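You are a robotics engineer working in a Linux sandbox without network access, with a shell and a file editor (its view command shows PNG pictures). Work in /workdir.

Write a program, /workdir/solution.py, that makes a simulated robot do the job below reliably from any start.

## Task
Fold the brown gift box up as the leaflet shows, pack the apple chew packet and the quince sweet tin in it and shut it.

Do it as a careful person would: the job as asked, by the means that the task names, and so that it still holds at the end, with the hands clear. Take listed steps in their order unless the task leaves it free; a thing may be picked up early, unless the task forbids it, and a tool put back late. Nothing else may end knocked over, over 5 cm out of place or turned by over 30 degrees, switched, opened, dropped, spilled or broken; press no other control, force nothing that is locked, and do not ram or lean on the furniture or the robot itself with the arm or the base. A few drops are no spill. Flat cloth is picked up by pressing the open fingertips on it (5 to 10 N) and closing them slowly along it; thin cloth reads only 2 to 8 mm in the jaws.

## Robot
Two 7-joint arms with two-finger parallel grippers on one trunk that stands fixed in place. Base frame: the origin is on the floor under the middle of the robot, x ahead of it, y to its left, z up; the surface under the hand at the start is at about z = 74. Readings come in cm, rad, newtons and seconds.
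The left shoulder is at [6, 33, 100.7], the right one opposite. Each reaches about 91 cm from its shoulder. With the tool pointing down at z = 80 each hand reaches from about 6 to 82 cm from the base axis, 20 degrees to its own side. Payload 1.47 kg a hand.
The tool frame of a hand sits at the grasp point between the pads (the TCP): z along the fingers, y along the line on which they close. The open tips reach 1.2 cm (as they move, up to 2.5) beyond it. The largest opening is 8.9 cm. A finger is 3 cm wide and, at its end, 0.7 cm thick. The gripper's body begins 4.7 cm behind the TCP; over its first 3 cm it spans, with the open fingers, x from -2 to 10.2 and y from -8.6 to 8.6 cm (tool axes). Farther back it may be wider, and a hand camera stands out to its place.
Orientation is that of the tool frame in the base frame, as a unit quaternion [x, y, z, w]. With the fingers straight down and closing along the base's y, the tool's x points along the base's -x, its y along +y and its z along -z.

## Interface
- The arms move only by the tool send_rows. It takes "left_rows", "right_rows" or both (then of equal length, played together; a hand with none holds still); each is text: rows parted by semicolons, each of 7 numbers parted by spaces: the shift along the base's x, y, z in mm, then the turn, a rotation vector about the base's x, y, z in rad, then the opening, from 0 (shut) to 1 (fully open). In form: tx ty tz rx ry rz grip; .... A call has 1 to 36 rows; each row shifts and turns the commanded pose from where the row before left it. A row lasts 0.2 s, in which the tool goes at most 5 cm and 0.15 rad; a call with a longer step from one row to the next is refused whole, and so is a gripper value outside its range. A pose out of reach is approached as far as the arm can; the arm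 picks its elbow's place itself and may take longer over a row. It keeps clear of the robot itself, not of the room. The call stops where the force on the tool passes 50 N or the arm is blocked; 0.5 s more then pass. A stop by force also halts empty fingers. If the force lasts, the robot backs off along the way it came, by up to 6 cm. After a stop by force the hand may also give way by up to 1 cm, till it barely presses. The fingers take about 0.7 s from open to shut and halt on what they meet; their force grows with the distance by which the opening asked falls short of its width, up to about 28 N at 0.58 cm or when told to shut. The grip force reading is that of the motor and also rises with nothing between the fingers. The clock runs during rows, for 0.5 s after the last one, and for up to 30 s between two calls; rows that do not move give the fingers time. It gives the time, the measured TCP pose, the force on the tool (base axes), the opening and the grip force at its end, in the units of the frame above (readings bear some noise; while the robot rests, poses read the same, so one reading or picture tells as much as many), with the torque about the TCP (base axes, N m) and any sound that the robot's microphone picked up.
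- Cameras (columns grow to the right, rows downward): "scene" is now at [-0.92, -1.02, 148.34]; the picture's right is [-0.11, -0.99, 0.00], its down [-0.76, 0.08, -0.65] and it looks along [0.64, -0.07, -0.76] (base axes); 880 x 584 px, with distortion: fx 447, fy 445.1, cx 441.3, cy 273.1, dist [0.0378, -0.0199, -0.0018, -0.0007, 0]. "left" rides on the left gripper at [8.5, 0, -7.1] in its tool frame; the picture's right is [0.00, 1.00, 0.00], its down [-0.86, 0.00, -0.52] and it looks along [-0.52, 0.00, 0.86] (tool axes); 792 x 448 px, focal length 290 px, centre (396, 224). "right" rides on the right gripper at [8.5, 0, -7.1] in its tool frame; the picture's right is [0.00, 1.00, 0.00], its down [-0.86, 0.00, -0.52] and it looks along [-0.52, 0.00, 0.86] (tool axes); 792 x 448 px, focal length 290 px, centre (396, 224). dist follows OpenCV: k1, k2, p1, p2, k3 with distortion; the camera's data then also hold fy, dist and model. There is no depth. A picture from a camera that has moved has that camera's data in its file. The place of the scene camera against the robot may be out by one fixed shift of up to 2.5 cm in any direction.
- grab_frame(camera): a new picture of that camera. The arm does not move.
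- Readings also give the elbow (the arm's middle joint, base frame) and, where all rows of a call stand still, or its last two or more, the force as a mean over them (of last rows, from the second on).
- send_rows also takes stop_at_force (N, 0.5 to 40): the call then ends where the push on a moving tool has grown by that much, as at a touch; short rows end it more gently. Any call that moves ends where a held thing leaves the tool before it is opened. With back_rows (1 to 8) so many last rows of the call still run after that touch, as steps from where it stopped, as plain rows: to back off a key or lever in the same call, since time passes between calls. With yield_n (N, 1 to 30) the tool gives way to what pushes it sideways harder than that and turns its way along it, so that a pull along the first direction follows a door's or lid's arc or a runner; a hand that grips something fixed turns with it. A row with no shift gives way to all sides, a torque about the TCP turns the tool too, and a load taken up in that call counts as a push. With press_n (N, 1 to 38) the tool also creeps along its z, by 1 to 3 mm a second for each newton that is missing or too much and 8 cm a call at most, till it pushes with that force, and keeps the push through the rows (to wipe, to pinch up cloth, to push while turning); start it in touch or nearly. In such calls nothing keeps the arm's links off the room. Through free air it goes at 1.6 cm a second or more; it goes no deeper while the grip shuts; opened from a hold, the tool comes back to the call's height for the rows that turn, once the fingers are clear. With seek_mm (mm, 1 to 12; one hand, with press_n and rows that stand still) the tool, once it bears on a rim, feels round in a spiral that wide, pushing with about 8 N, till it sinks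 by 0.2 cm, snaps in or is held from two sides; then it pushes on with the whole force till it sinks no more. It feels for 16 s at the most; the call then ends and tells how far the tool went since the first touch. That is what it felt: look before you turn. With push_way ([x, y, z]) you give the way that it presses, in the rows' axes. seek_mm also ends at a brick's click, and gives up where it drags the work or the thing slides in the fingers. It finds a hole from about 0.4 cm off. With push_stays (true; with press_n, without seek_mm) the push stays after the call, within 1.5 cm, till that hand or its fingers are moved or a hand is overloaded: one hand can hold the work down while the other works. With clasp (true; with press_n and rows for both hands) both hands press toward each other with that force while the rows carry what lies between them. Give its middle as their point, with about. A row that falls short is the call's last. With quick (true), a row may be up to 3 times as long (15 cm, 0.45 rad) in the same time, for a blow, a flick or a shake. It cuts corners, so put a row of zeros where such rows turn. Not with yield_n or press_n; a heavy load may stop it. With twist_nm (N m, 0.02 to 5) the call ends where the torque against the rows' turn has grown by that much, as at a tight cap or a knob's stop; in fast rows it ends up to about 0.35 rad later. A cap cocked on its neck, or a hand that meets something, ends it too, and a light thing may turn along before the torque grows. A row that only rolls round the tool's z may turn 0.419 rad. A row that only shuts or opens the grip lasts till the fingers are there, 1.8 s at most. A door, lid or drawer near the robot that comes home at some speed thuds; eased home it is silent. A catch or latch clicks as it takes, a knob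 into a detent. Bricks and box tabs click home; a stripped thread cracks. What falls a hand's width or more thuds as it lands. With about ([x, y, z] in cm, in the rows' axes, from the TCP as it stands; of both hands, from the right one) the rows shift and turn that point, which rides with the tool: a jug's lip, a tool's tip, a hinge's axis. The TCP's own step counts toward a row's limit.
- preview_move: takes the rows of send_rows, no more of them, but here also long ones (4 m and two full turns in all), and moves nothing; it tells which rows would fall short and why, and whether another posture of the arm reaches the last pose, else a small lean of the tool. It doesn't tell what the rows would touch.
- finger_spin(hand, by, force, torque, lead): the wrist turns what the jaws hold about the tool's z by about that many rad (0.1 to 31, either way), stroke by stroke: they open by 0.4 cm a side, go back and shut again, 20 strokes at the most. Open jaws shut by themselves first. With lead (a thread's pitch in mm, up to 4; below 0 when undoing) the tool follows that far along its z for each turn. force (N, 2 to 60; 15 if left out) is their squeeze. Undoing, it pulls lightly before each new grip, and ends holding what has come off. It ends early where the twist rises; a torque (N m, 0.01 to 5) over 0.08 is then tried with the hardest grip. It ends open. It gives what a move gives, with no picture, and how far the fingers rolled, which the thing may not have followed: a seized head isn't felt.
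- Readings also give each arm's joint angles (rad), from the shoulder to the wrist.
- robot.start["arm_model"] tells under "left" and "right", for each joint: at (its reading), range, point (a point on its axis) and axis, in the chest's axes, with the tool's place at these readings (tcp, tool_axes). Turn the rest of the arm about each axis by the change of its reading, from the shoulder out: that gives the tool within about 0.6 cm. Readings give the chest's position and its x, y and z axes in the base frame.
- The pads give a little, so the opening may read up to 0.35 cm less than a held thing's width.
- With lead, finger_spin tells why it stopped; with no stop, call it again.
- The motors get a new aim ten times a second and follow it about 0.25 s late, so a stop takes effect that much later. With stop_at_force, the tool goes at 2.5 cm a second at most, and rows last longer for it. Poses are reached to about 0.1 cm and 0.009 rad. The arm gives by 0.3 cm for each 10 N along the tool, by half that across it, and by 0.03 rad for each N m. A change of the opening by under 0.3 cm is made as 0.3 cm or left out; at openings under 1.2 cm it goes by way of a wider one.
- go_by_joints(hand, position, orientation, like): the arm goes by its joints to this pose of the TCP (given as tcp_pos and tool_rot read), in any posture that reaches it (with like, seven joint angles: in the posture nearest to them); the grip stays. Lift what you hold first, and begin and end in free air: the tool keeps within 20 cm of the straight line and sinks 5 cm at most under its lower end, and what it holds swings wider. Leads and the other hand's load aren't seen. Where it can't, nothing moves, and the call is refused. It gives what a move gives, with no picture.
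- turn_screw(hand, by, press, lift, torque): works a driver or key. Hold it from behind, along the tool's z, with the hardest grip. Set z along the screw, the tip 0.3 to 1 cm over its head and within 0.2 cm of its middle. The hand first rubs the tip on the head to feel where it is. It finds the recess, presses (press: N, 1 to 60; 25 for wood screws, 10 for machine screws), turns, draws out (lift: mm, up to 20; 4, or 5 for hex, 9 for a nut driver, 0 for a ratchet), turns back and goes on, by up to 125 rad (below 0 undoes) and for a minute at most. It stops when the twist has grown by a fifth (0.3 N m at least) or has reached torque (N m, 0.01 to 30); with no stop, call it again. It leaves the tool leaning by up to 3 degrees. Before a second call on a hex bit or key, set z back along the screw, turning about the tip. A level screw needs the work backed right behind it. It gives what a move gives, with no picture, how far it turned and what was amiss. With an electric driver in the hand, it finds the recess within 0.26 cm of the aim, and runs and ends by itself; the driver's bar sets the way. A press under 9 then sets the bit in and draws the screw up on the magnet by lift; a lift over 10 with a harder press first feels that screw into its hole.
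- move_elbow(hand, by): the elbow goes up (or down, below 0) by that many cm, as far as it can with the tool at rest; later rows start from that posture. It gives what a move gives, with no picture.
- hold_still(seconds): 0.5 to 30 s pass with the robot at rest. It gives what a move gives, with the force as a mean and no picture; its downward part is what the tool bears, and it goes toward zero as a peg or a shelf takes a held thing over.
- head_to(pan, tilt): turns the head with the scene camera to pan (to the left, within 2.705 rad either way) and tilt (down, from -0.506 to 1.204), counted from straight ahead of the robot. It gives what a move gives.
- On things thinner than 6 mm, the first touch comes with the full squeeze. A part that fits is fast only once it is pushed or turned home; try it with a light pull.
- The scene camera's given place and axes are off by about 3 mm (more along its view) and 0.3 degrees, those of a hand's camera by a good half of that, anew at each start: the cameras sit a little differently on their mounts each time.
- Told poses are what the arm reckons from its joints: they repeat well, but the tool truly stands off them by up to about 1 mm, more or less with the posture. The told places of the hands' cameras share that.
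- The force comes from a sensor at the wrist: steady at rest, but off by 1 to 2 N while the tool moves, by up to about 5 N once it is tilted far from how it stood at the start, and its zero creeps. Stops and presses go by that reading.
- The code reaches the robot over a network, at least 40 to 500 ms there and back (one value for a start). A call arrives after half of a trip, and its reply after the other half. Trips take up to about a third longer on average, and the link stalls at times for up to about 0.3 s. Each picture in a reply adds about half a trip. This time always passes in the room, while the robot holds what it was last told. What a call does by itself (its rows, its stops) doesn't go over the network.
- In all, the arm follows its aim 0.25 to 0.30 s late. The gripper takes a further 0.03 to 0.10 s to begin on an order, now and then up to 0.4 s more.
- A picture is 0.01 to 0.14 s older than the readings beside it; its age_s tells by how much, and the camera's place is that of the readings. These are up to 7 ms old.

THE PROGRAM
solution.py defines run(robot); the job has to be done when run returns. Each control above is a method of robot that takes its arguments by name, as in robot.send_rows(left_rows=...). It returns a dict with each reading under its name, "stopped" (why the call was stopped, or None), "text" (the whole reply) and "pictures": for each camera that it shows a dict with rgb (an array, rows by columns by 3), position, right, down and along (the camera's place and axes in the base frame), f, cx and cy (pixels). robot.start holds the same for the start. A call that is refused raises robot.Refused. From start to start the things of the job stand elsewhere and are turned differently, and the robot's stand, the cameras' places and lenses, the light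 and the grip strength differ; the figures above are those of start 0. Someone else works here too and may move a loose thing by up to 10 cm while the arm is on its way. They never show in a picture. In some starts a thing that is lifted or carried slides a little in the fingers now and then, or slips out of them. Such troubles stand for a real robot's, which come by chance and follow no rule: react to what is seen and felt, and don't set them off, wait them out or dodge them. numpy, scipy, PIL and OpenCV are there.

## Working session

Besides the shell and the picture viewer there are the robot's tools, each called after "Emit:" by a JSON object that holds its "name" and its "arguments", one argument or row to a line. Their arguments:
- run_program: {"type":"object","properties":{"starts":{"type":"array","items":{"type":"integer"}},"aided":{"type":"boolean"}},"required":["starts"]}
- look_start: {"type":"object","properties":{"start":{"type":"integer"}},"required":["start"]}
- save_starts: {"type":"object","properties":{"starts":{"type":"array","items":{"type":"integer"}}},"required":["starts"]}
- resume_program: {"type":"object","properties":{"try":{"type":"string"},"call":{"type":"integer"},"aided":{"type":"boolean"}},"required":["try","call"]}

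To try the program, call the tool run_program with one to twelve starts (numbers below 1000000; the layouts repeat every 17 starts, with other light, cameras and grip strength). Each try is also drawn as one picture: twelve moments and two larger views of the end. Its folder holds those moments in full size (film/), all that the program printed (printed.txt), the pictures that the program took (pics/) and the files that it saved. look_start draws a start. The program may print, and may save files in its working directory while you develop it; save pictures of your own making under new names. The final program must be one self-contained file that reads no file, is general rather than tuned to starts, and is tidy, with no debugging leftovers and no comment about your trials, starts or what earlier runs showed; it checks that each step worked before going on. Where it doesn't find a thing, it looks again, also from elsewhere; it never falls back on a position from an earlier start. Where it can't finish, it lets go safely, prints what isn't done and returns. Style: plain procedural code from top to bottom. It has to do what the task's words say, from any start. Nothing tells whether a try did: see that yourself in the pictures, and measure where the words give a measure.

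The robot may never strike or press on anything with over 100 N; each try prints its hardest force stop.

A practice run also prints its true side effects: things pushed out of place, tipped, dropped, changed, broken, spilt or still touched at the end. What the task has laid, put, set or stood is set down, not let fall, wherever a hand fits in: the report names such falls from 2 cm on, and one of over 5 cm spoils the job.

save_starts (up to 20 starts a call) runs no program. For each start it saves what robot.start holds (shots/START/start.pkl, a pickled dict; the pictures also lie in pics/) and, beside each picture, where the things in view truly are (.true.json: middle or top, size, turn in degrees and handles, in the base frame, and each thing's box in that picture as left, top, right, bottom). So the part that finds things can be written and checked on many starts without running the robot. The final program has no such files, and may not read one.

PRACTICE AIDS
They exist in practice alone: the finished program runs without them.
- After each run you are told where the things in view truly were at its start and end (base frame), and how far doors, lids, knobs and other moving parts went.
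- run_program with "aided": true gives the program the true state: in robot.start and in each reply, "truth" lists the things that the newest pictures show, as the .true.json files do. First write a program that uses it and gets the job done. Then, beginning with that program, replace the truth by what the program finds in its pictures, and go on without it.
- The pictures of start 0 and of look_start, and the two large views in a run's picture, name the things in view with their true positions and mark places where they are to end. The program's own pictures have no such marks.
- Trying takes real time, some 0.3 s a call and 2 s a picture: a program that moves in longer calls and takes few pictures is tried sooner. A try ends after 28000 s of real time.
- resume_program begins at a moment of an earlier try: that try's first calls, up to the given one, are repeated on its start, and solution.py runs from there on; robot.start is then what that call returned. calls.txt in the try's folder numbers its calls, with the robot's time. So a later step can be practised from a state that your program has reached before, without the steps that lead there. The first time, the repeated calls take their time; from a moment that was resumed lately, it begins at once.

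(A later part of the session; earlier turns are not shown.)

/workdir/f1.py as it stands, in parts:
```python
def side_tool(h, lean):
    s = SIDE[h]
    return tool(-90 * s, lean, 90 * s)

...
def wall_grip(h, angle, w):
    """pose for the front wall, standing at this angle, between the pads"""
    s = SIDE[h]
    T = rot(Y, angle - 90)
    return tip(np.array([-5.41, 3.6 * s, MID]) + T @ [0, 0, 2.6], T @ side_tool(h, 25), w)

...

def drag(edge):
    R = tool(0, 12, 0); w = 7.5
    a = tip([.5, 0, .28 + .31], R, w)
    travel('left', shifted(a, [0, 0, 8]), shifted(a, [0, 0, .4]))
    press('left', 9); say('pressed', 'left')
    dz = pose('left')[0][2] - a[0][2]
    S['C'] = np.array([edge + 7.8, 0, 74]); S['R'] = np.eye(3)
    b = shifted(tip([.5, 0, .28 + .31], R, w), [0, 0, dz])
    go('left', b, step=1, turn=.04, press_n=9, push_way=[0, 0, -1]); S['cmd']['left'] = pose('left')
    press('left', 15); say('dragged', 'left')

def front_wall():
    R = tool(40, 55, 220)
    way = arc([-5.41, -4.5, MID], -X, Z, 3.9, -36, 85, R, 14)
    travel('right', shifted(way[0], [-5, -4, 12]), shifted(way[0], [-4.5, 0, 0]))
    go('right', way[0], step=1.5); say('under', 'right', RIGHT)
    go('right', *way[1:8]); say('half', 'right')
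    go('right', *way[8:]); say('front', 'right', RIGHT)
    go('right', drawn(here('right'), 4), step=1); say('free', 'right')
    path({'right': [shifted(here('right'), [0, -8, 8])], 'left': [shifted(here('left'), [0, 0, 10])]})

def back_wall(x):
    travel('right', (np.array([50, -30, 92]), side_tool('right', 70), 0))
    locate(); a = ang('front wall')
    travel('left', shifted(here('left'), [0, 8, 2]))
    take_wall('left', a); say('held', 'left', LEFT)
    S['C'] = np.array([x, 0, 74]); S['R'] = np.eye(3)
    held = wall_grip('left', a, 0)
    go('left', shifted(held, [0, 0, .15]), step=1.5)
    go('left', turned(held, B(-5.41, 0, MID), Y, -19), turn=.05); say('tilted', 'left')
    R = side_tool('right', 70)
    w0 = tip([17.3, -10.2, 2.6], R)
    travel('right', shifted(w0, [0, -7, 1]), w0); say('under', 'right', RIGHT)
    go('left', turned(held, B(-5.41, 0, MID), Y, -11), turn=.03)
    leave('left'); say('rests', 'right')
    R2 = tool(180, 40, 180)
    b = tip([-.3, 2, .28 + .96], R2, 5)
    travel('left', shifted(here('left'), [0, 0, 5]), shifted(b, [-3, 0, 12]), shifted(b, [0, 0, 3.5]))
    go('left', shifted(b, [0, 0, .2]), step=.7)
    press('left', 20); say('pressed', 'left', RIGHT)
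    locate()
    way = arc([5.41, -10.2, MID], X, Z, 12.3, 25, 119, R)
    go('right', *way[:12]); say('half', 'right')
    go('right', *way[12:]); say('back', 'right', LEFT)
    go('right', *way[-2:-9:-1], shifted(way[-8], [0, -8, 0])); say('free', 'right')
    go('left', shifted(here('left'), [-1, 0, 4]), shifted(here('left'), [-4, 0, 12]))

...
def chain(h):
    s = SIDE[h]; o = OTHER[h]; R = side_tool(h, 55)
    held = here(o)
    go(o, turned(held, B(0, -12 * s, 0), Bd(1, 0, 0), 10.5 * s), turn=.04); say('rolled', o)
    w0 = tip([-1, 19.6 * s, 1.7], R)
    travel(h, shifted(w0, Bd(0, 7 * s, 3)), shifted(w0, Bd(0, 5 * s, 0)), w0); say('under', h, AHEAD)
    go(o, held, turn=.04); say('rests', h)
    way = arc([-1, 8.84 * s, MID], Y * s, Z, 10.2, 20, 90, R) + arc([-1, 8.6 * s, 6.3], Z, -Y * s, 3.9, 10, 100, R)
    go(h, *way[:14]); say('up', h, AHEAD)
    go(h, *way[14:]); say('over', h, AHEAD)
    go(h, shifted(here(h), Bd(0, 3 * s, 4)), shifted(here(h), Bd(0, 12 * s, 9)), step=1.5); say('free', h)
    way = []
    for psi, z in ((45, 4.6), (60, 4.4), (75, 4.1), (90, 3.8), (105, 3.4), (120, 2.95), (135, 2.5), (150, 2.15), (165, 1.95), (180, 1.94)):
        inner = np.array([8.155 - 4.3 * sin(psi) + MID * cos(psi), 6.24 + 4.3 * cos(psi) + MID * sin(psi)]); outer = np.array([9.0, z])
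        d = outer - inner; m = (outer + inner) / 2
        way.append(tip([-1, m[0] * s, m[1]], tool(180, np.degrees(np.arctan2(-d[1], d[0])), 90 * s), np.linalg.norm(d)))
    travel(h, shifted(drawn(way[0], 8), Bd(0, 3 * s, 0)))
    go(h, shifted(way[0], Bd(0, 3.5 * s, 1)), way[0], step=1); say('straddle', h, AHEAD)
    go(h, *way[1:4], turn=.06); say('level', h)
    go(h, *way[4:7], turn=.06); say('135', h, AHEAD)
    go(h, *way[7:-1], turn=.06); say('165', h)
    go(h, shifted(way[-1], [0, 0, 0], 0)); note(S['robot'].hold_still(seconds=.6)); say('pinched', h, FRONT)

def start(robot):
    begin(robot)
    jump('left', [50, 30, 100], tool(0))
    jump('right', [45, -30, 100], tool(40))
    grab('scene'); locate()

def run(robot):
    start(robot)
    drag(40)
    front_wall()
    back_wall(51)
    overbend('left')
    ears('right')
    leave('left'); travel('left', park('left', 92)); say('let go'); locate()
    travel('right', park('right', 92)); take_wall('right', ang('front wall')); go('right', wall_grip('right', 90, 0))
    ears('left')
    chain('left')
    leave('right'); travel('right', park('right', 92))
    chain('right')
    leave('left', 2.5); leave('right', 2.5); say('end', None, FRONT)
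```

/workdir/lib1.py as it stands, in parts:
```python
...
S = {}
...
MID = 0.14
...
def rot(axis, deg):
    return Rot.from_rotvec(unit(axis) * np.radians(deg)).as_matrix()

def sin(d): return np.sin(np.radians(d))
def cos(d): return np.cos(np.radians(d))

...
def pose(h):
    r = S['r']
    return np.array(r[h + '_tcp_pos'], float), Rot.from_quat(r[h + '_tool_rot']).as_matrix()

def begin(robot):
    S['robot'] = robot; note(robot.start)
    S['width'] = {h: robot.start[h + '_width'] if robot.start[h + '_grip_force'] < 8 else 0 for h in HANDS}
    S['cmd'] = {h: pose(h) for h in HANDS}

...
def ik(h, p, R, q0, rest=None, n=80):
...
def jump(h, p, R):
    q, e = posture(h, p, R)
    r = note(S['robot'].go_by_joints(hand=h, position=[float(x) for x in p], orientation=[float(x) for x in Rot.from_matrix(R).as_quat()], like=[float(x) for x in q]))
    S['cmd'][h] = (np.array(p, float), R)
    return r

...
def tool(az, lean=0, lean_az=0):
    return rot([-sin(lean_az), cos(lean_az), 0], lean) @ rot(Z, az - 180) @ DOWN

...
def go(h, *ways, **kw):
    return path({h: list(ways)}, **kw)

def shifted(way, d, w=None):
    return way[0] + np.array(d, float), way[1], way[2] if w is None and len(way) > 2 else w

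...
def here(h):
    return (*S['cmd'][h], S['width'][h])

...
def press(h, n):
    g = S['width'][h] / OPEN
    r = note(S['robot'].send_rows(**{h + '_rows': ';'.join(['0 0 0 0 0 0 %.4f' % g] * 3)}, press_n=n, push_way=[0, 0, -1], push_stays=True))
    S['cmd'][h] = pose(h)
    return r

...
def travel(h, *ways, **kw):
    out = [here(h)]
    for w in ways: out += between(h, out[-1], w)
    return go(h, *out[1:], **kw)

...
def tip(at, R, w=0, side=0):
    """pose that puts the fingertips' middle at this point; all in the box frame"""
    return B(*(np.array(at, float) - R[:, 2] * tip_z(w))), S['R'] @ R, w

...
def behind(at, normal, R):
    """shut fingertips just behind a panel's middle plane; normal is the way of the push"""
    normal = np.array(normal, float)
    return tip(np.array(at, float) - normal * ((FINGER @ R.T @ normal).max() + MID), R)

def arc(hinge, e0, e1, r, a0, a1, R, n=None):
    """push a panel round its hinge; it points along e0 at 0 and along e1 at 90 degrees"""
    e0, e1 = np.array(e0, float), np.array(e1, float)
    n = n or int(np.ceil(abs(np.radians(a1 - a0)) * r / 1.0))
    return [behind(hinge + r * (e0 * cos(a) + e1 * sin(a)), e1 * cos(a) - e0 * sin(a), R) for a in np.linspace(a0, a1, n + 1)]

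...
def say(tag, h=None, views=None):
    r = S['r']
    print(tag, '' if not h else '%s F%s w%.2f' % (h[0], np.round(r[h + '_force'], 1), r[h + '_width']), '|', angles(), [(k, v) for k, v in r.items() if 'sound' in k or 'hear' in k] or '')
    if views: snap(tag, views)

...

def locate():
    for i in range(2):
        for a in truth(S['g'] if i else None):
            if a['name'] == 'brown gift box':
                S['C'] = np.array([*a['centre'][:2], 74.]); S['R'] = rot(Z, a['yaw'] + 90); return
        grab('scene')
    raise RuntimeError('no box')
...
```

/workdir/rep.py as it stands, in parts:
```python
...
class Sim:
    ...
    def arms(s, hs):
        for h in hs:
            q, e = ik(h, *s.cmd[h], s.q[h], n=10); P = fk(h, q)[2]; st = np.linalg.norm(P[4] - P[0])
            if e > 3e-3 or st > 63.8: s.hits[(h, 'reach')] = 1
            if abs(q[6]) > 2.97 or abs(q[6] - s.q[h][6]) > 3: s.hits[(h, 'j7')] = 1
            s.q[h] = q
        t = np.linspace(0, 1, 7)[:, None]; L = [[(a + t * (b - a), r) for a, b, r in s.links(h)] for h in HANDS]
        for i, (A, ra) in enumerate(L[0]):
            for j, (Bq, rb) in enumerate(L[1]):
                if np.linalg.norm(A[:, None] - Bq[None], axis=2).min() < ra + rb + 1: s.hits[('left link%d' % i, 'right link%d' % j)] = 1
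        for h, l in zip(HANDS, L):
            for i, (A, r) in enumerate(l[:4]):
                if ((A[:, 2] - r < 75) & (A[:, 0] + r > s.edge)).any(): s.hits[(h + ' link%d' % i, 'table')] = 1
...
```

View /workdir/tmp/rep.png

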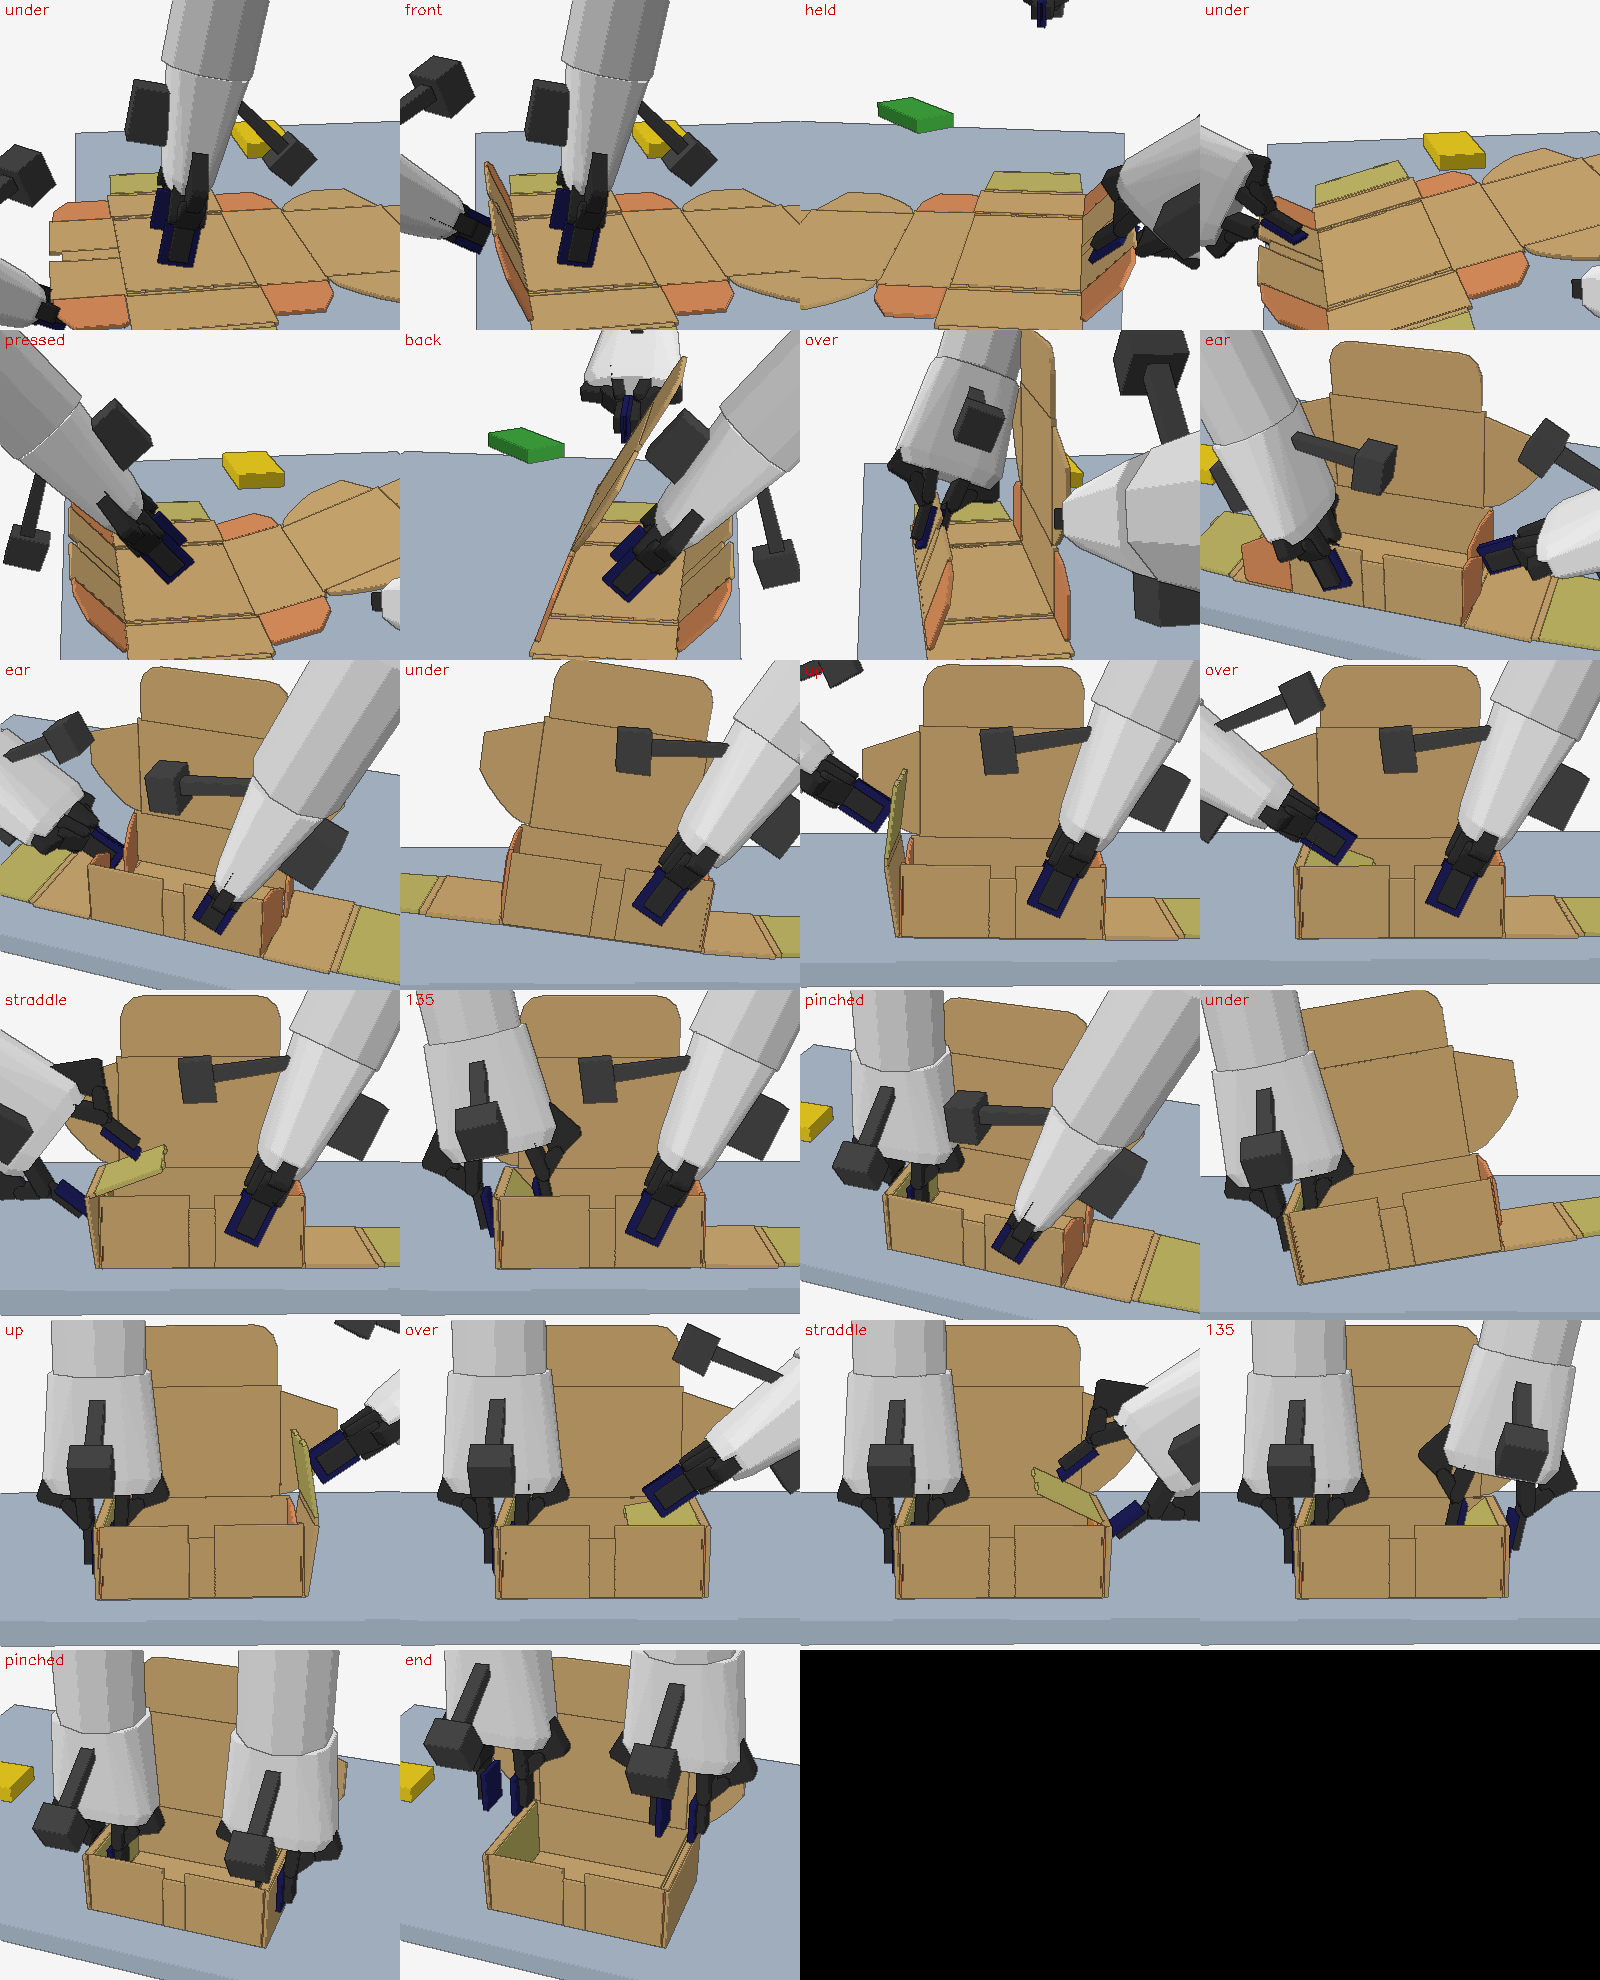

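```bash
cd /workdir && python - <<'EOF'
import re
s=open('lib1.py').read()
s=s.replace('''    n = n or int(np.ceil(abs(np.radians(a1 - a0)) * r / 1.0))
    return [behind(hinge + r * (e0 * cos(a) + e1 * sin(a)), e1 * cos(a) - e0 * sin(a), R) for a in np.linspace(a0, a1, n + 1)]''','''    r0, r1 = np.broadcast_to(r, 2)
    n = n or int(np.ceil(abs(np.radians(a1 - a0)) * r0 / 1.0))
    return [behind(hinge + r * (e0 * cos(a) + e1 * sin(a)), e1 * cos(a) - e0 * sin(a), R) for a, r in np.linspace([a0, r0], [a1, r1], n + 1)]''')
s=s.replace("""'%s F%s w%.2f' % (h[0], np.round(r[h + '_force'], 1), r[h + '_width'])""","""'%s F%s w%.2f' % (h[0], np.round(r[h + '_force'], 1), r[h + '_width']) + (' q%s' % np.round(r[h + '_joint angles'], 1) if S.get('q') else '')""")
open('lib1.py','w').write(s)
s=open('f1.py').read()
s=s.replace("way = arc([-5.41, -4.5, MID], -X, Z, 3.9, -36, 85, R, 14)","locate()\n    way = arc([-5.41, -4.5, MID], -X, Z, (5.5, 3.4), -27, 85, R, 14)")
s=s.replace("travel('right', shifted(way[0], [-5, -4, 12]), shifted(way[0], [-4.5, 0, 0]))","travel('right', shifted(way[0], [-3, -3, 10]), shifted(way[0], [-3.5, -1, 0]))")
s=s.replace("    begin(robot)\n","    begin(robot); S['q'] = 1\n")
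s=s.replace("""    held = here(o)
""","""    held = here(o)
    travel(h, tip([-1, 27 * s, 5], R))
""")
open('f1.py','w').write(s)
EOF
cat lib1.py f1.py > solution.py && python rep.py 8 | cut -c1-150
```

```text
pressed l F[-1.2  0.   9. ] w7.52 q[ 0.4  0.9  0.2  1.3 -0.   1.1  0.6] | box [55.8, -1.7, 74.14] 0.0 t0 
dragged l F[ 2.3 -0.7 15. ] w7.56 q[ 0.4  0.7  0.2  1.8 -0.   0.9  0.6] | box [48.76, -0.16, 74.14] -0.6 t0 
  [rep] call 9 HITS right>reach
  [rep] call 10 HITS right1:link>front wall right1:knuckle>right front ear
under r F[-10.4  -4.7  -0.2] w-0.18 q[ 3.  -1.3 -2.4  2.7  0.  -1.5 -0.9] | box [49.04, -0.06, 74.14] 0.3 t0 FW=2 
  [rep] call 11 HITS right1:link>front wall right1:knuckle>right front ear
half r F[-0.9  0.2 -4.2] w-0.18 q[ 3.  -1.1 -2.3  2.8  0.2 -1.5 -0.8] | box [49.02, -0.06, 74.15] 0.3 t0 FW=30 
front r F[-4.8  0.4 -4.1] w-0.18 q[ 2.9 -1.  -2.2  2.8  0.2 -1.3 -0.8] | box [49.03, -0.09, 74.16] 0.4 t0 FW=78 
free r F[-0. -0.  0.] w-0.17 q[ 2.8 -0.9 -2.1  2.9  0.2 -1.3 -0.8] | box [49.09, -0.1, 74.14] 0.6 t0 FW=60 
  [rep] call 14 HITS right>reach
  [rep] call 17 HITS left>j7
  [rep] call 18 HITS left>reach
  [rep] call 19 HITS left>reach
held l F[ 0.6 -0.2  3.6] w0.27 q[0.7 0.2 0.  2.4 3.1 0.2 2.2] | box [48.68, -0.07, 74.15] 0.7 t0 FW=59 
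  [rep] call 21 HITS left>reach
tilted l F[ 2.7 -0.2  8.8] w0.27 q[ 1.7  0.4 -0.9  2.6  3.1  0.6  2.3] | box [50.31, 0.01, 75.55] -0.1 t15 FW=54 
under r F[ 0.  0. -0.] w-0.17 q[ 2.4 -1.6 -1.9  1.4 -0.2  0.8 -1.7] | box [50.26, 0.01, 75.55] 0.0 t15 FW=54 
  [rep] call 23 HITS left>reach
  [rep] call 25 HITS left>reach
rests r F[ 0.1 -0.1 -0.2] w-0.17 q[ 2.4 -1.6 -1.9  1.4 -0.2  0.8 -1.7] | box [50.36, 0.04, 75.3] 0.1 t12 FW=59 
pressed l F[ 4.8  0.5 20. ] w5.03 q[ 1.6  0.8 -0.7  1.9  2.4 -0.2  1.8] | box [50.43, 0.06, 74.15] 0.3 t0 FW=59 BW=14 lid=7 Rwing=12 
half r F[ 1.6 -0.1 -1.1] w-0.18 q[ 2.1 -1.5 -1.8  1.9 -0.2  0.7 -1.5] | box [50.41, 0.06, 74.15] 0.3 t0 FW=59 BW=66 lid=11 Rwing=8 
back r F[ 2.  -0.5  0.3] w-0.18 q[ 1.9 -1.4 -1.8  2.3 -0.2  0.5 -1.5] | box [50.39, 0.05, 74.15] 0.1 t0 FW=59 BW=110 lid=11 Rwing=9 
free r F[ 0. -0.  0.] w-0.17 q[ 1.9 -1.4 -1.8  2.  -0.2  0.8 -1.6] | box [50.38, 0.05, 74.14] 0.1 t0 FW=59 BW=92 
  [rep] call 33 HITS left>reach left>j7
  [rep] call 34 HITS left>reach
  [rep] call 35 HITS left>reach
held l F[ 0.3 -0.1  2.6] w0.27 q[ 3.1 -0.3 -2.6  2.4  3.1  0.2  1.8] | box [50.1, 0.06, 74.15] 0.2 t0 FW=59 BW=91 
  [rep] call 36 HITS left>reach
over l F[-0.7  0.1  3.1] w0.27 q[ 3.1 -1.1 -2.4  1.2  3.  -1.1  2.1] | box [50.68, 0.06, 74.15] 0.1 t0 FW=110 BW=91 
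  [rep] call 37 HITS left>reach
back l F[0.3 0.1 0.6] w0.27 q[ 3.  -0.8 -2.3  1.8  2.9 -0.6  2.2] | box [50.43, 0.05, 74.15] 0.2 t0 FW=90 BW=91 
ear r F[ 0.2 -2.5  0.1] w-0.18 q[ 2.  -1.3 -2.   2.4 -0.4  0.3 -1.5] | box [50.43, 0.12, 74.14] 0.2 t0 FW=90 BW=91 Rfe=105 
free r F[ 0. -0.  0.] w-0.17 q[ 1.7 -1.3 -1.9  2.3 -0.3  0.7 -1.6] | box [50.42, 0.04, 74.14] 0.1 t0 FW=90 BW=91 Rfe=87 
ear r F[ 1.3 -3.4  0.2] w-0.17 q[ 2.1 -1.4 -2.   2.2 -0.4  0.4 -1.5] | box [50.4, 0.26, 74.49] 0.2 t2 FW=91 BW=92 Rfe=86 Rbe=100 
free r F[ 0. -0.  0.] w-0.17 q[ 1.8 -1.3 -1.9  2.2 -0.3  0.7 -1.6] | box [50.42, 0.17, 74.33] 0.1 t1 FW=90 BW=91 Rfe=86 Rbe=82 
let go  | box [50.42, 0.16, 74.14] 0.0 t0 FW=91 BW=91 Rfe=86 Rbe=81 
ear l F[0.8 2.2 0.3] w-0.18 q[ 2.4 -1.4 -2.   1.7  3.1 -0.6  1.4] | box [50.4, 0.04, 74.15] 0.0 t0 FW=90 BW=91 Lfe=104 Rfe=86 Rbe=81 
free l F[-0.  0.  0.] w-0.17 q[ 2.1 -1.4 -2.   1.7  3.  -0.9  1.4] | box [50.42, 0.09, 74.15] 0.0 t0 FW=90 BW=91 Lfe=86 Rfe=86 Rbe=81 
ear l F[-0.3  2.3  0.1] w-0.18 q[ 2.4 -1.4 -2.   1.5  3.  -0.7  1.4] | box [50.46, -0.04, 74.15] -0.4 t0 FW=90 BW=90 Lfe=85 Lbe=102 Rfe=86 Rbe=81 
free l F[-0.  0.  0.] w-0.17 q[ 2.3 -1.4 -2.   1.5  3.  -1.   1.4] | box [50.42, 0.05, 74.15] 0.0 t0 FW=90 BW=91 Lfe=85 Lbe=84 Rfe=86 Rbe=81 
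rolled r F[-0.  -0.  -0.1] w0.27 q[ 2.3 -0.7 -2.   2.4 -0.3  0.2 -1.1] | box [50.42, -0.22, 76.24] -0.1 t10 FW=90 BW=91 Lfe=85 Lbe=84 Rfe=86 Rbe=81 Ro
under l F[-0.   2.9  4.8] w-0.18 q[ 2.2 -1.3 -2.1  1.6  3.  -0.8  1.4] | box [50.42, -0.25, 76.2] -0.1 t10 FW=90 BW=91 Lfe=85 Lbe=84 Rfe=86 Rbe=81 Rou
rests l F[0.  2.9 4.8] w-0.18 q[ 2.2 -1.3 -2.1  1.6  3.  -0.8  1.4] | box [50.42, -0.0, 74.22] -0.1 t1 FW=91 BW=91 Lfe=85 Lbe=84 Lout=11 Ltop=6 Lin=6 
up l F[0.2 1.5 0.4] w-0.18 q[ 2.3 -1.2 -1.9  1.7  3.1 -0.7  1.6] | box [50.43, -0.01, 74.29] -0.2 t1 FW=90 BW=90 Lfe=89 Lbe=89 Lout=82 Ltop=8 Lin=7 Rf
over l F[-0.2  0.   4.5] w-0.18 q[ 2.5 -1.2 -2.   1.7  3.  -0.6  1.7] | box [50.43, -0.08, 74.15] -0.2 t0 FW=90 BW=91 Lfe=89 Lbe=89 Lout=89 Ltop=96 Li
free l F[-0.  0.  0.] w-0.17 q[ 2.2 -1.1 -1.8  1.7  3.1 -0.9  1.6] | box [50.42, -0.06, 74.15] 0.0 t0 FW=90 BW=90 Lfe=88 Lbe=88 Lout=72 Ltop=78 Rfe=86
straddle l F[0.1 2.6 0.1] w6.13 q[ 2.4 -1.4 -1.7  1.8  2.4 -0.7  0.6] | box [50.43, -0.19, 74.15] -0.3 t0 FW=90 BW=90 Lfe=89 Lbe=89 Lout=83 Ltop=77 Rf
level l F[0.3 0.1 2.1] w5.78 q[ 2.7 -1.1 -1.9  1.7  2.3 -0.9  0.9] | box [50.41, -0.13, 74.15] 0.0 t0 FW=90 BW=90 Lfe=89 Lbe=89 Lout=85 Ltop=91 Lin=12
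135 l F[-0.  -1.5  3. ] w4.10 q[ 3.  -1.1 -2.   1.5  2.3 -1.   1.1] | box [50.41, -0.08, 74.15] 0.1 t0 FW=90 BW=91 Lfe=89 Lbe=89 Lout=89 Ltop=97 Lin=4
165 l F[-0.5 -6.5  5.7] w2.18 q[ 3.1 -1.1 -2.1  1.5  2.2 -1.1  1.1] | box [50.41, 0.02, 74.14] 0.2 t0 FW=90 BW=91 Lfe=89 Lbe=89 Lout=89 Ltop=96 Lin=69
  [rep] call 70 HITS left>reach
pinched l F[-0.1 -3.1  5. ] w0.93 q[ 3.1 -1.1 -2.1  1.5  2.1 -1.2  1.2] | box [50.41, 0.01, 74.14] 0.2 t0 FW=90 BW=91 Lfe=89 Lbe=89 Lout=89 Ltop=91 Li
rolled l F[-0.   0.2 -0.4] w0.92 q[ 2.9 -1.1 -2.   1.6  2.2 -1.   1.1] | box [50.35, 0.45, 76.12] -0.1 t10 FW=91 BW=90 Lfe=89 Lbe=89 Lout=89 Ltop=89 L
under r F[ 0.  0. -0.] w-0.17 q[ 1.8 -1.2 -2.   2.3 -0.3  0.6 -1.6] | box [50.33, 0.45, 76.11] -0.1 t10 FW=91 BW=90 Lfe=89 Lbe=89 Lout=89 Ltop=89 Lin=
  [rep] call 78 HITS left>reach
rests r F[-0.  -0.8 -0.6] w-0.17 q[ 1.8 -1.2 -2.   2.3 -0.3  0.6 -1.6] | box [50.37, 0.1, 74.3] 0.0 t1 FW=91 BW=90 Lfe=89 Lbe=89 Lout=90 Ltop=89 Lin=9
up r F[ 0.  -1.4 -0.1] w-0.17 q[ 1.9 -1.1 -1.8  2.4 -0.2  0.5 -1.4] | box [50.37, 0.12, 74.25] 0.0 t1 FW=91 BW=89 Lfe=89 Lbe=89 Lout=90 Ltop=88 Lin=92
over r F[-0.  -1.3  4.6] w-0.18 q[ 2.1 -1.1 -1.9  2.3 -0.2  0.3 -1.4] | box [50.39, 0.2, 74.14] 0.0 t0 FW=91 BW=89 Lfe=89 Lbe=89 Lout=90 Ltop=89 Lin=9
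free r F[-0. -0.  0.] w-0.17 q[ 1.7 -1.1 -1.6  2.4 -0.2  0.7 -1.4] | box [50.37, 0.09, 74.15] 0.0 t0 FW=91 BW=89 Lfe=89 Lbe=89 Lout=89 Ltop=90 Lin=91 
straddle r F[-0.1 -3.1  1.7] w6.12 q[ 2.  -1.4 -1.8  2.3 -0.9  0.5 -2.5] | box [50.37, 0.15, 74.15] 0.0 t0 FW=91 BW=90 Lfe=89 Lbe=89 Lout=89 Ltop=89 L
level r F[ 0.  -1.   2.1] w5.77 q[ 2.3 -1.  -1.8  2.2 -0.9  0.6 -2.2] | box [50.38, 0.12, 74.14] 0.0 t0 FW=91 BW=90 Lfe=89 Lbe=89 Lout=89 Ltop=88 Lin=
135 r F[0.  0.  4.4] w4.10 q[ 2.5 -0.9 -1.9  2.1 -1.   0.8 -2. ] | box [50.38, 0.11, 74.14] 0.0 t0 FW=91 BW=90 Lfe=89 Lbe=89 Lout=89 Ltop=89 Lin=92 Rf
165 r F[-0.   0.1  4.5] w2.16 q[ 2.5 -0.9 -1.9  2.1 -1.   0.9 -2. ] | box [50.39, 0.13, 74.15] 0.0 t0 FW=91 BW=90 Lfe=89 Lbe=89 Lout=89 Ltop=89 Lin=91
pinched r F[-0.1 -2.5  5.6] w0.93 q[ 2.6 -0.8 -2.   2.1 -1.   1.  -2. ] | box [50.39, 0.13, 74.14] 0.0 t0 FW=91 BW=90 Lfe=89 Lbe=89 Lout=89 Ltop=89 Li
  [rep] call 89 HITS left>reach left link1>right link2
  [rep] call 90 HITS left>reach left link1>right link2 left link2>right link2
  [rep] call 92 HITS left link1>right link2 left link1>right link3 left link2>right link2
end  | box [50.39, 0.15, 74.14] 0.0 t0 FW=91 BW=90 Lfe=89 Lbe=89 Lout=89 Ltop=88 Lin=91 Rfe=89 Rbe=89 Rout=89 Rtop=89 Rin=90 
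sim 162 s in 50 s
```

```bash
cd /workdir && python - <<'EOF'
s=open('rep.py').read()
s=s.replace("q, e = ik(h, *s.cmd[h], s.q[h], n=10)","q, e = ik(h, *s.cmd[h], s.q[h], rest=[(-1 if h == 'left' else 1) * np.arctan2(s.cmd[h][0][1] + (-33 if h == 'left' else 33), s.cmd[h][0][0] - 6) + .3, 0, -.3, 1.7, 0, 1.2, 0], n=17)")
open('rep.py','w').write(s)
s=open('f1.py').read()
a=s.index('def drag'); b=s.index("    S['C'] = np.array([x, 0, 74])")
s=s[:a]+'''def drag(edge):
    R = tool(0, 12, 0); w = 7.5
    a = tip([.5, 0, .28 + .31], R, w)
    travel('right', shifted(a, [0, 0, 8]), shifted(a, [0, 0, .4]))
    press('right', 9); say('pressed', 'right')
    for i in range(2):
        p, Rh = pose('right'); local = S['R'].T @ (p - S['C']); Rl = S['R'].T @ Rh
        go('right', (np.array([edge + 7.6, 0, 74]) + local, Rl, w), step=1, turn=.04, press_n=9, push_way=[0, 0, -1]); S['cmd']['right'] = pose('right')
        locate(); say('dragged', 'right')
        if abs(S['C'][0] - edge - 7.6) < .4: break
    press('right', 15); locate(); say('dragged', 'right')

def front_wall():
    h = 'left'; w = 4.0
    R = rot(Y, -45) @ side_tool(h, 25)
    hinge = np.array([-5.41, 3.6, MID]); n = rot(Y, 45) @ Z
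    way = [tip(hinge + r * np.array([-cos(a), 0, sin(a)]) + n * (w / 2 - MID), R, w) for a, r in np.linspace([-26, 5.0], [45, 4.2], 9)]
    travel(h, shifted(way[0], [-5, 3, 9]), shifted(way[0], [-4, 0, 0]))
    go(h, way[0], step=1.5); say('under', h, LEFT)
    go(h, *way[1:]); say('forked', h, LEFT)
    go(h, *[tip(hinge + r * np.array([-cos(45), 0, sin(45)]) + n * max(0, k / 2 - MID), R, k) for r, k in ((3.8, 3), (3.3, 2), (2.8, 1.2), (2.6, 0), (2.6, 0))]); say('pinched', h, LEFT)
    go('right', shifted(here('right'), [0, 0, 3]), shifted(here('right'), [2, -8, 12]))
    go(h, *[shifted(wall_grip(h, b, 0), [0, 0, -.03]) for b in (*np.linspace(45, 84, 8), 78, 72, 66, 63)]); say('front', h, LEFT)

def back_wall(x):
    a = 63
    travel('right', (np.array([55, -30, 92]), side_tool('right', 70), 0))
'''+s[b:]
s=s.replace("back_wall(51)","back_wall(54)")
s=s.replace("""    jump('left', [50, 30, 100], tool(0))
    jump('right', [45, -30, 100], tool(40))""","""    jump('left', [45, 30, 100], tool(-60))
    jump('right', [45, -30, 100], tool(0))""")
s=s.replace("""    b = tip([-.3, 2, .28 + .96], R2, 5)""","""    b = tip([-.2, 2, .28 + .96], R2, 5)""")
s=s.replace("w0 = tip([-1, 19.6 * s, 1.7], R)","w0 = tip([-1, 19.6 * s, 1.9], R)")
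open('f1.py','w').write(s)
EOF
cat lib1.py f1.py > solution.py && python rep.py 8 | cut -c1-150 | head -70
```

```text
pressed r F[-1.2  0.   9. ] w7.52 q[ 0.7  0.8 -0.2  1.4  0.3  1.1  0.3] | box [55.8, -1.7, 74.14] 0.0 t0 
dragged r F[ 3.7 -0.7  9. ] w7.54 q[ 0.8  0.6 -0.2  1.8  0.3  1.   0.4] | box [48.59, -0.16, 74.14] -0.6 t0 
dragged r F[ 3.7 -0.6  9. ] w7.54 q[ 0.8  0.6 -0.2  1.8  0.3  0.9  0.4] | box [47.69, -0.01, 74.14] -0.3 t0 
dragged r F[ 2.3 -0.6 15. ] w7.56 q[ 0.8  0.6 -0.2  1.8  0.3  0.9  0.4] | box [47.69, -0.01, 74.14] -0.3 t0 
under l F[-0.7  0.1  1.2] w4.01 q[ 1.1  0.7 -0.2  2.8  0.2 -1.2 -0.9] | box [47.69, -0.01, 74.14] -0.3 t0 
forked l F[-4.2 -0.2 -1.3] w4.05 q[ 1.1  0.5 -0.2  2.8  0.2 -1.  -1. ] | box [47.7, -0.0, 74.15] -0.3 t0 FW=44 
pinched l F[-3.3 -0.3 11. ] w0.26 q[ 1.   0.6 -0.2  2.8  0.1 -1.1 -1. ] | box [47.92, 0.01, 74.14] -1.0 t0 FW=44 
front l F[ 0.4 -0.1 11.6] w0.27 q[ 1.   0.3 -0.5  2.7 -0.5 -0.6 -0.6] | box [47.85, 0.09, 74.15] -0.4 t0 FW=63 
tilted l F[-0.3  0.   6.8] w0.27 q[ 0.9  0.6 -0.3  2.7  0.  -1.  -1. ] | box [53.99, 0.08, 75.54] 0.0 t15 FW=58 
under r F[ 0.  0. -0.] w-0.17 q[ 0.1  1.2 -0.2  1.1  1.4  1.4 -2.3] | box [53.99, 0.08, 75.55] 0.0 t15 FW=58 
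rests r F[ 0.1 -0.1 -0.2] w-0.17 q[ 0.1  1.2 -0.2  1.1  1.4  1.4 -2.3] | box [54.04, 0.09, 75.24] 0.0 t11 FW=63 
  [rep] call 23 HITS left>j7
pressed l F[ 5.4  0.5 20. ] w5.02 q[ 1.   0.7 -0.   2.   1.5 -0.5  2.4] | box [54.13, 0.12, 74.15] 0.3 t0 FW=63 BW=13 lid=6 Rwing=12 
half r F[ 1.7 -0.1 -1. ] w-0.18 q[ 0.2  0.8 -0.3  1.6  1.4  1.5 -2.4] | box [54.09, 0.1, 74.15] 0.1 t0 FW=63 BW=66 lid=10 Rwing=8 
back r F[ 2.  -0.5  0.4] w-0.18 q[ 0.3  0.5 -0.4  2.   1.5  1.4 -2.5] | box [54.05, 0.09, 74.15] -0.1 t0 FW=63 BW=112 lid=10 Rwing=10 
free r F[ 0. -0.  0.] w-0.17 q[ 0.1  0.7 -0.3  1.7  1.4  1.6 -2.4] | box [54.05, 0.09, 74.15] -0.1 t0 FW=63 BW=94 
  [rep] call 30 HITS left>j7
  [rep] call 31 HITS left>j7
  [rep] call 32 HITS left>j7
held l F[0.2 0.  1.3] w0.27 q[ 1.   0.4 -0.3  2.3  2.3  0.2  3.1] | box [53.77, 0.09, 74.15] -0.1 t0 FW=63 BW=93 
  [rep] call 33 HITS left>j7 left:body>left lid wing
over l F[-0.4  0.1  2.5] w0.27 q[ 0.6  0.6 -0.3  1.8  0.8  1.1 -1.7] | box [54.34, 0.09, 74.15] -0.1 t0 FW=110 BW=92 
  [rep] call 34 HITS left:body>left lid wing
back l F[0.  0.  0.1] w0.27 q[ 0.7  0.4 -0.2  2.2  1.   0.6 -1.9] | box [54.06, 0.07, 74.14] -0.1 t0 FW=90 BW=93 
ear r F[ 0.2 -2.5 -0. ] w-0.18 q[ 0.4  0.6 -0.3  2.1  1.5  1.2 -2.6] | box [54.07, 0.15, 74.14] 0.0 t0 FW=90 BW=93 Rfe=106 
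free r F[-0. -0.  0.] w-0.17 q[ 0.2  0.6 -0.4  2.1  1.3  1.4 -2.6] | box [54.06, 0.07, 74.14] -0.1 t0 FW=90 BW=93 Rfe=88 
ear r F[ 0.1 -2.5 -0.3] w-0.17 q[ 0.4  0.7 -0.3  2.   1.5  1.2 -2.6] | box [54.08, 0.22, 74.4] 0.3 t1 FW=91 BW=92 Rfe=87 Rbe=102 
free r F[-0. -0.  0.] w-0.17 q[ 0.1  0.6 -0.4  2.   1.3  1.4 -2.6] | box [54.06, 0.13, 74.27] -0.2 t1 FW=90 BW=92 Rfe=87 Rbe=85 
let go  | box [54.06, 0.13, 74.14] -0.2 t0 FW=91 BW=92 Rfe=87 Rbe=84 
ear l F[ 0.3  2.3 -0. ] w-0.18 q[ 0.4  0.6 -0.3  2.1  1.5  1.2 -2.6] | box [53.96, 0.04, 74.15] -0.3 t0 FW=90 BW=92 Lfe=104 Rfe=87 Rbe=84 
free l F[0. 0. 0.] w-0.17 q[ 0.2  0.6 -0.4  2.1  1.3  1.4 -2.6] | box [53.95, 0.11, 74.14] -0.2 t0 FW=90 BW=92 Lfe=86 Rfe=87 Rbe=84 
ear l F[-0.1  2.6 -0.4] w-0.18 q[ 0.4  0.7 -0.3  2.   1.5  1.2 -2.6] | box [53.99, -0.01, 74.25] -0.6 t1 FW=91 BW=92 Lfe=85 Lbe=104 Rfe=87 Rbe=84 
free l F[0. 0. 0.] w-0.17 q[ 0.1  0.6 -0.4  1.9  1.3  1.4 -2.6] | box [53.95, 0.1, 74.14] -0.1 t0 FW=90 BW=92 Lfe=85 Lbe=86 Rfe=87 Rbe=84 
rolled r F[ 0.   0.1 -0.1] w0.27 q[ 0.7  0.3 -0.3  2.2  1.2  0.7 -2.2] | box [53.94, -0.25, 76.27] -0.1 t10 FW=90 BW=91 Lfe=85 Lbe=86 Rfe=87 Rbe=84 Ro
under l F[-0. -0. -0.] w-0.17 q[ 0.2  0.6 -0.3  2.1  1.3  1.2 -2.6] | box [53.94, -0.26, 76.26] -0.1 t10 FW=90 BW=91 Lfe=85 Lbe=86 Rfe=87 Rbe=84 Rout=
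rests l F[-0.   0.1 -0.7] w-0.17 q[ 0.2  0.6 -0.3  2.1  1.3  1.2 -2.6] | box [53.95, 0.1, 74.21] -0.2 t0 FW=90 BW=91 Lfe=85 Lbe=86 Lout=12 Ltop=6 Lin=
up l F[ 0.2  1.5 -0.3] w-0.17 q[ 0.4  0.4 -0.4  2.1  1.3  1.2 -2.4] | box [53.96, 0.11, 74.36] -0.3 t1 FW=90 BW=91 Lfe=89 Lbe=89 Lout=82 Ltop=8 Lin=7 
over l F[-0.5  0.8  4.8] w-0.18 q[ 0.5  0.5 -0.3  2.1  1.5  1.1 -2.4] | box [53.96, 0.01, 74.15] -0.3 t0 FW=90 BW=91 Lfe=90 Lbe=90 Lout=90 Ltop=95 Lin
free l F[0. 0. 0.] w-0.17 q[ 0.3  0.3 -0.4  2.1  1.2  1.3 -2.3] | box [53.95, 0.06, 74.15] -0.2 t0 FW=90 BW=92 Lfe=88 Lbe=89 Lout=72 Ltop=77 Rfe=87 Rb
  [rep] call 62 HITS left>j7
straddle l F[0.3 3.3 1.2] w6.13 q[ 0.5  0.5 -0.3  2.1  1.4  1.1  2.3] | box [53.96, -0.04, 74.15] -0.4 t0 FW=90 BW=91 Lfe=89 Lbe=89 Lout=85 Ltop=76 Rf
level l F[-0.2  0.5  2. ] w5.77 q[ 0.7  0.4 -0.3  2.1  0.9  0.7  2.8] | box [53.96, 0.01, 74.15] -0.3 t0 FW=90 BW=91 Lfe=89 Lbe=89 Lout=88 Ltop=89 Lin
  [rep] call 65 HITS left>j7
135 l F[-0.  -1.2  3.3] w4.09 q[ 0.7  0.5 -0.3  2.   0.5  0.6 -3.1] | box [53.95, 0.03, 74.15] -0.3 t0 FW=90 BW=91 Lfe=90 Lbe=89 Lout=90 Ltop=97 Lin=4
  [rep] call 66 HITS left>j7
165 l F[-0.1 -3.9  6.3] w2.19 q[ 0.7  0.5 -0.3  2.   0.3  0.7 -2.9] | box [53.96, 0.07, 74.14] -0.2 t0 FW=90 BW=91 Lfe=89 Lbe=89 Lout=89 Ltop=97 Lin=6
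pinched l F[-0.3  0.8  5.8] w0.93 q[ 0.8  0.5 -0.3  2.   0.2  0.7 -2.8] | box [53.95, 0.08, 74.14] -0.2 t0 FW=90 BW=91 Lfe=89 Lbe=89 Lout=89 Ltop=90 L
  [rep] call 70 HITS left:plug>lid
  [rep] call 73 HITS left>j7
rolled l F[ 0.  -0.1 -0.4] w0.92 q[ 0.6  0.4 -0.2  2.1  0.5  0.6 -3.1] | box [53.92, 0.42, 76.11] -0.3 t10 FW=91 BW=91 Lfe=89 Lbe=89 Lout=89 Ltop=89 L
under r F[ 0.  0. -0.] w-0.17 q[ 0.2  0.6 -0.3  2.1  1.3  1.2 -2.6] | box [53.9, 0.42, 76.12] -0.3 t10 FW=91 BW=91 Lfe=89 Lbe=89 Lout=89 Ltop=89 Lin=9
  [rep] call 75 HITS left>j7
rests r F[-0.  -0.6 -0.6] w-0.17 q[ 0.2  0.6 -0.3  2.1  1.3  1.2 -2.6] | box [53.93, 0.07, 74.28] -0.2 t1 FW=91 BW=91 Lfe=89 Lbe=89 Lout=90 Ltop=89 Li
up r F[-0.  -1.5 -0.1] w-0.17 q[ 0.5  0.4 -0.4  2.1  1.3  1.1 -2.4] | box [53.94, 0.09, 74.25] -0.2 t1 FW=91 BW=90 Lfe=89 Lbe=89 Lout=90 Ltop=88 Lin=9
over r F[ 0.1 -0.9  4.7] w-0.18 q[ 0.5  0.5 -0.3  2.1  1.5  1.1 -2.4] | box [53.95, 0.15, 74.14] -0.2 t0 FW=91 BW=91 Lfe=89 Lbe=89 Lout=90 Ltop=89 Lin
free r F[-0. -0.  0.] w-0.17 q[ 0.4  0.2 -0.5  2.1  1.1  1.3 -2.3] | box [53.95, 0.06, 74.15] -0.1 t0 FW=91 BW=91 Lfe=89 Lbe=89 Lout=89 Ltop=91 Lin=90
  [rep] call 79 HITS right>j7
  [rep] call 80 HITS left:plug>lid
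straddle r F[-0.2 -3.6  1.7] w6.13 q[ 0.5  0.4 -0.3  2.1  1.4  1.   2.3] | box [53.94, 0.12, 74.14] -0.2 t0 FW=91 BW=91 Lfe=89 Lbe=89 Lout=89 Ltop=90 
  [rep] call 81 HITS left:plug>lid
level r F[-0.  -0.8  2. ] w5.77 q[ 0.7  0.4 -0.3  2.1  0.9  0.7  2.8] | box [53.94, 0.1, 74.14] -0.3 t0 FW=91 BW=91 Lfe=89 Lbe=89 Lout=89 Ltop=89 Lin=
  [rep] call 82 HITS left:plug>lid right>j7
135 r F[-0.   0.3  3.9] w4.11 q[ 0.7  0.4 -0.3  2.1  0.5  0.6 -3.1] | box [53.95, 0.08, 74.15] -0.2 t0 FW=91 BW=91 Lfe=89 Lbe=89 Lout=89 Ltop=90 Lin=9
  [rep] call 83 HITS right>j7
165 r F[-0.   0.8  6.4] w2.19 q[ 0.8  0.5 -0.3  2.   0.3  0.6 -2.9] | box [53.95, 0.11, 74.14] -0.2 t0 FW=91 BW=91 Lfe=89 Lbe=89 Lout=89 Ltop=90 Lin=9
pinched r F[-0.  -2.9  7. ] w0.93 q[ 0.8  0.5 -0.3  2.   0.2  0.7 -2.8] | box [53.95, 0.12, 74.14] -0.2 t0 FW=89 BW=90 Lfe=89 Lbe=89 Lout=89 Ltop=89 L
end  | box [53.95, 0.12, 74.14] -0.1 t0 FW=90 BW=90 Lfe=89 Lbe=89 Lout=89 Ltop=88 Lin=91 Rfe=89 Rbe=89 Rout=89 Rtop=88 Rin=91 
sim 160 s in 54 s
```

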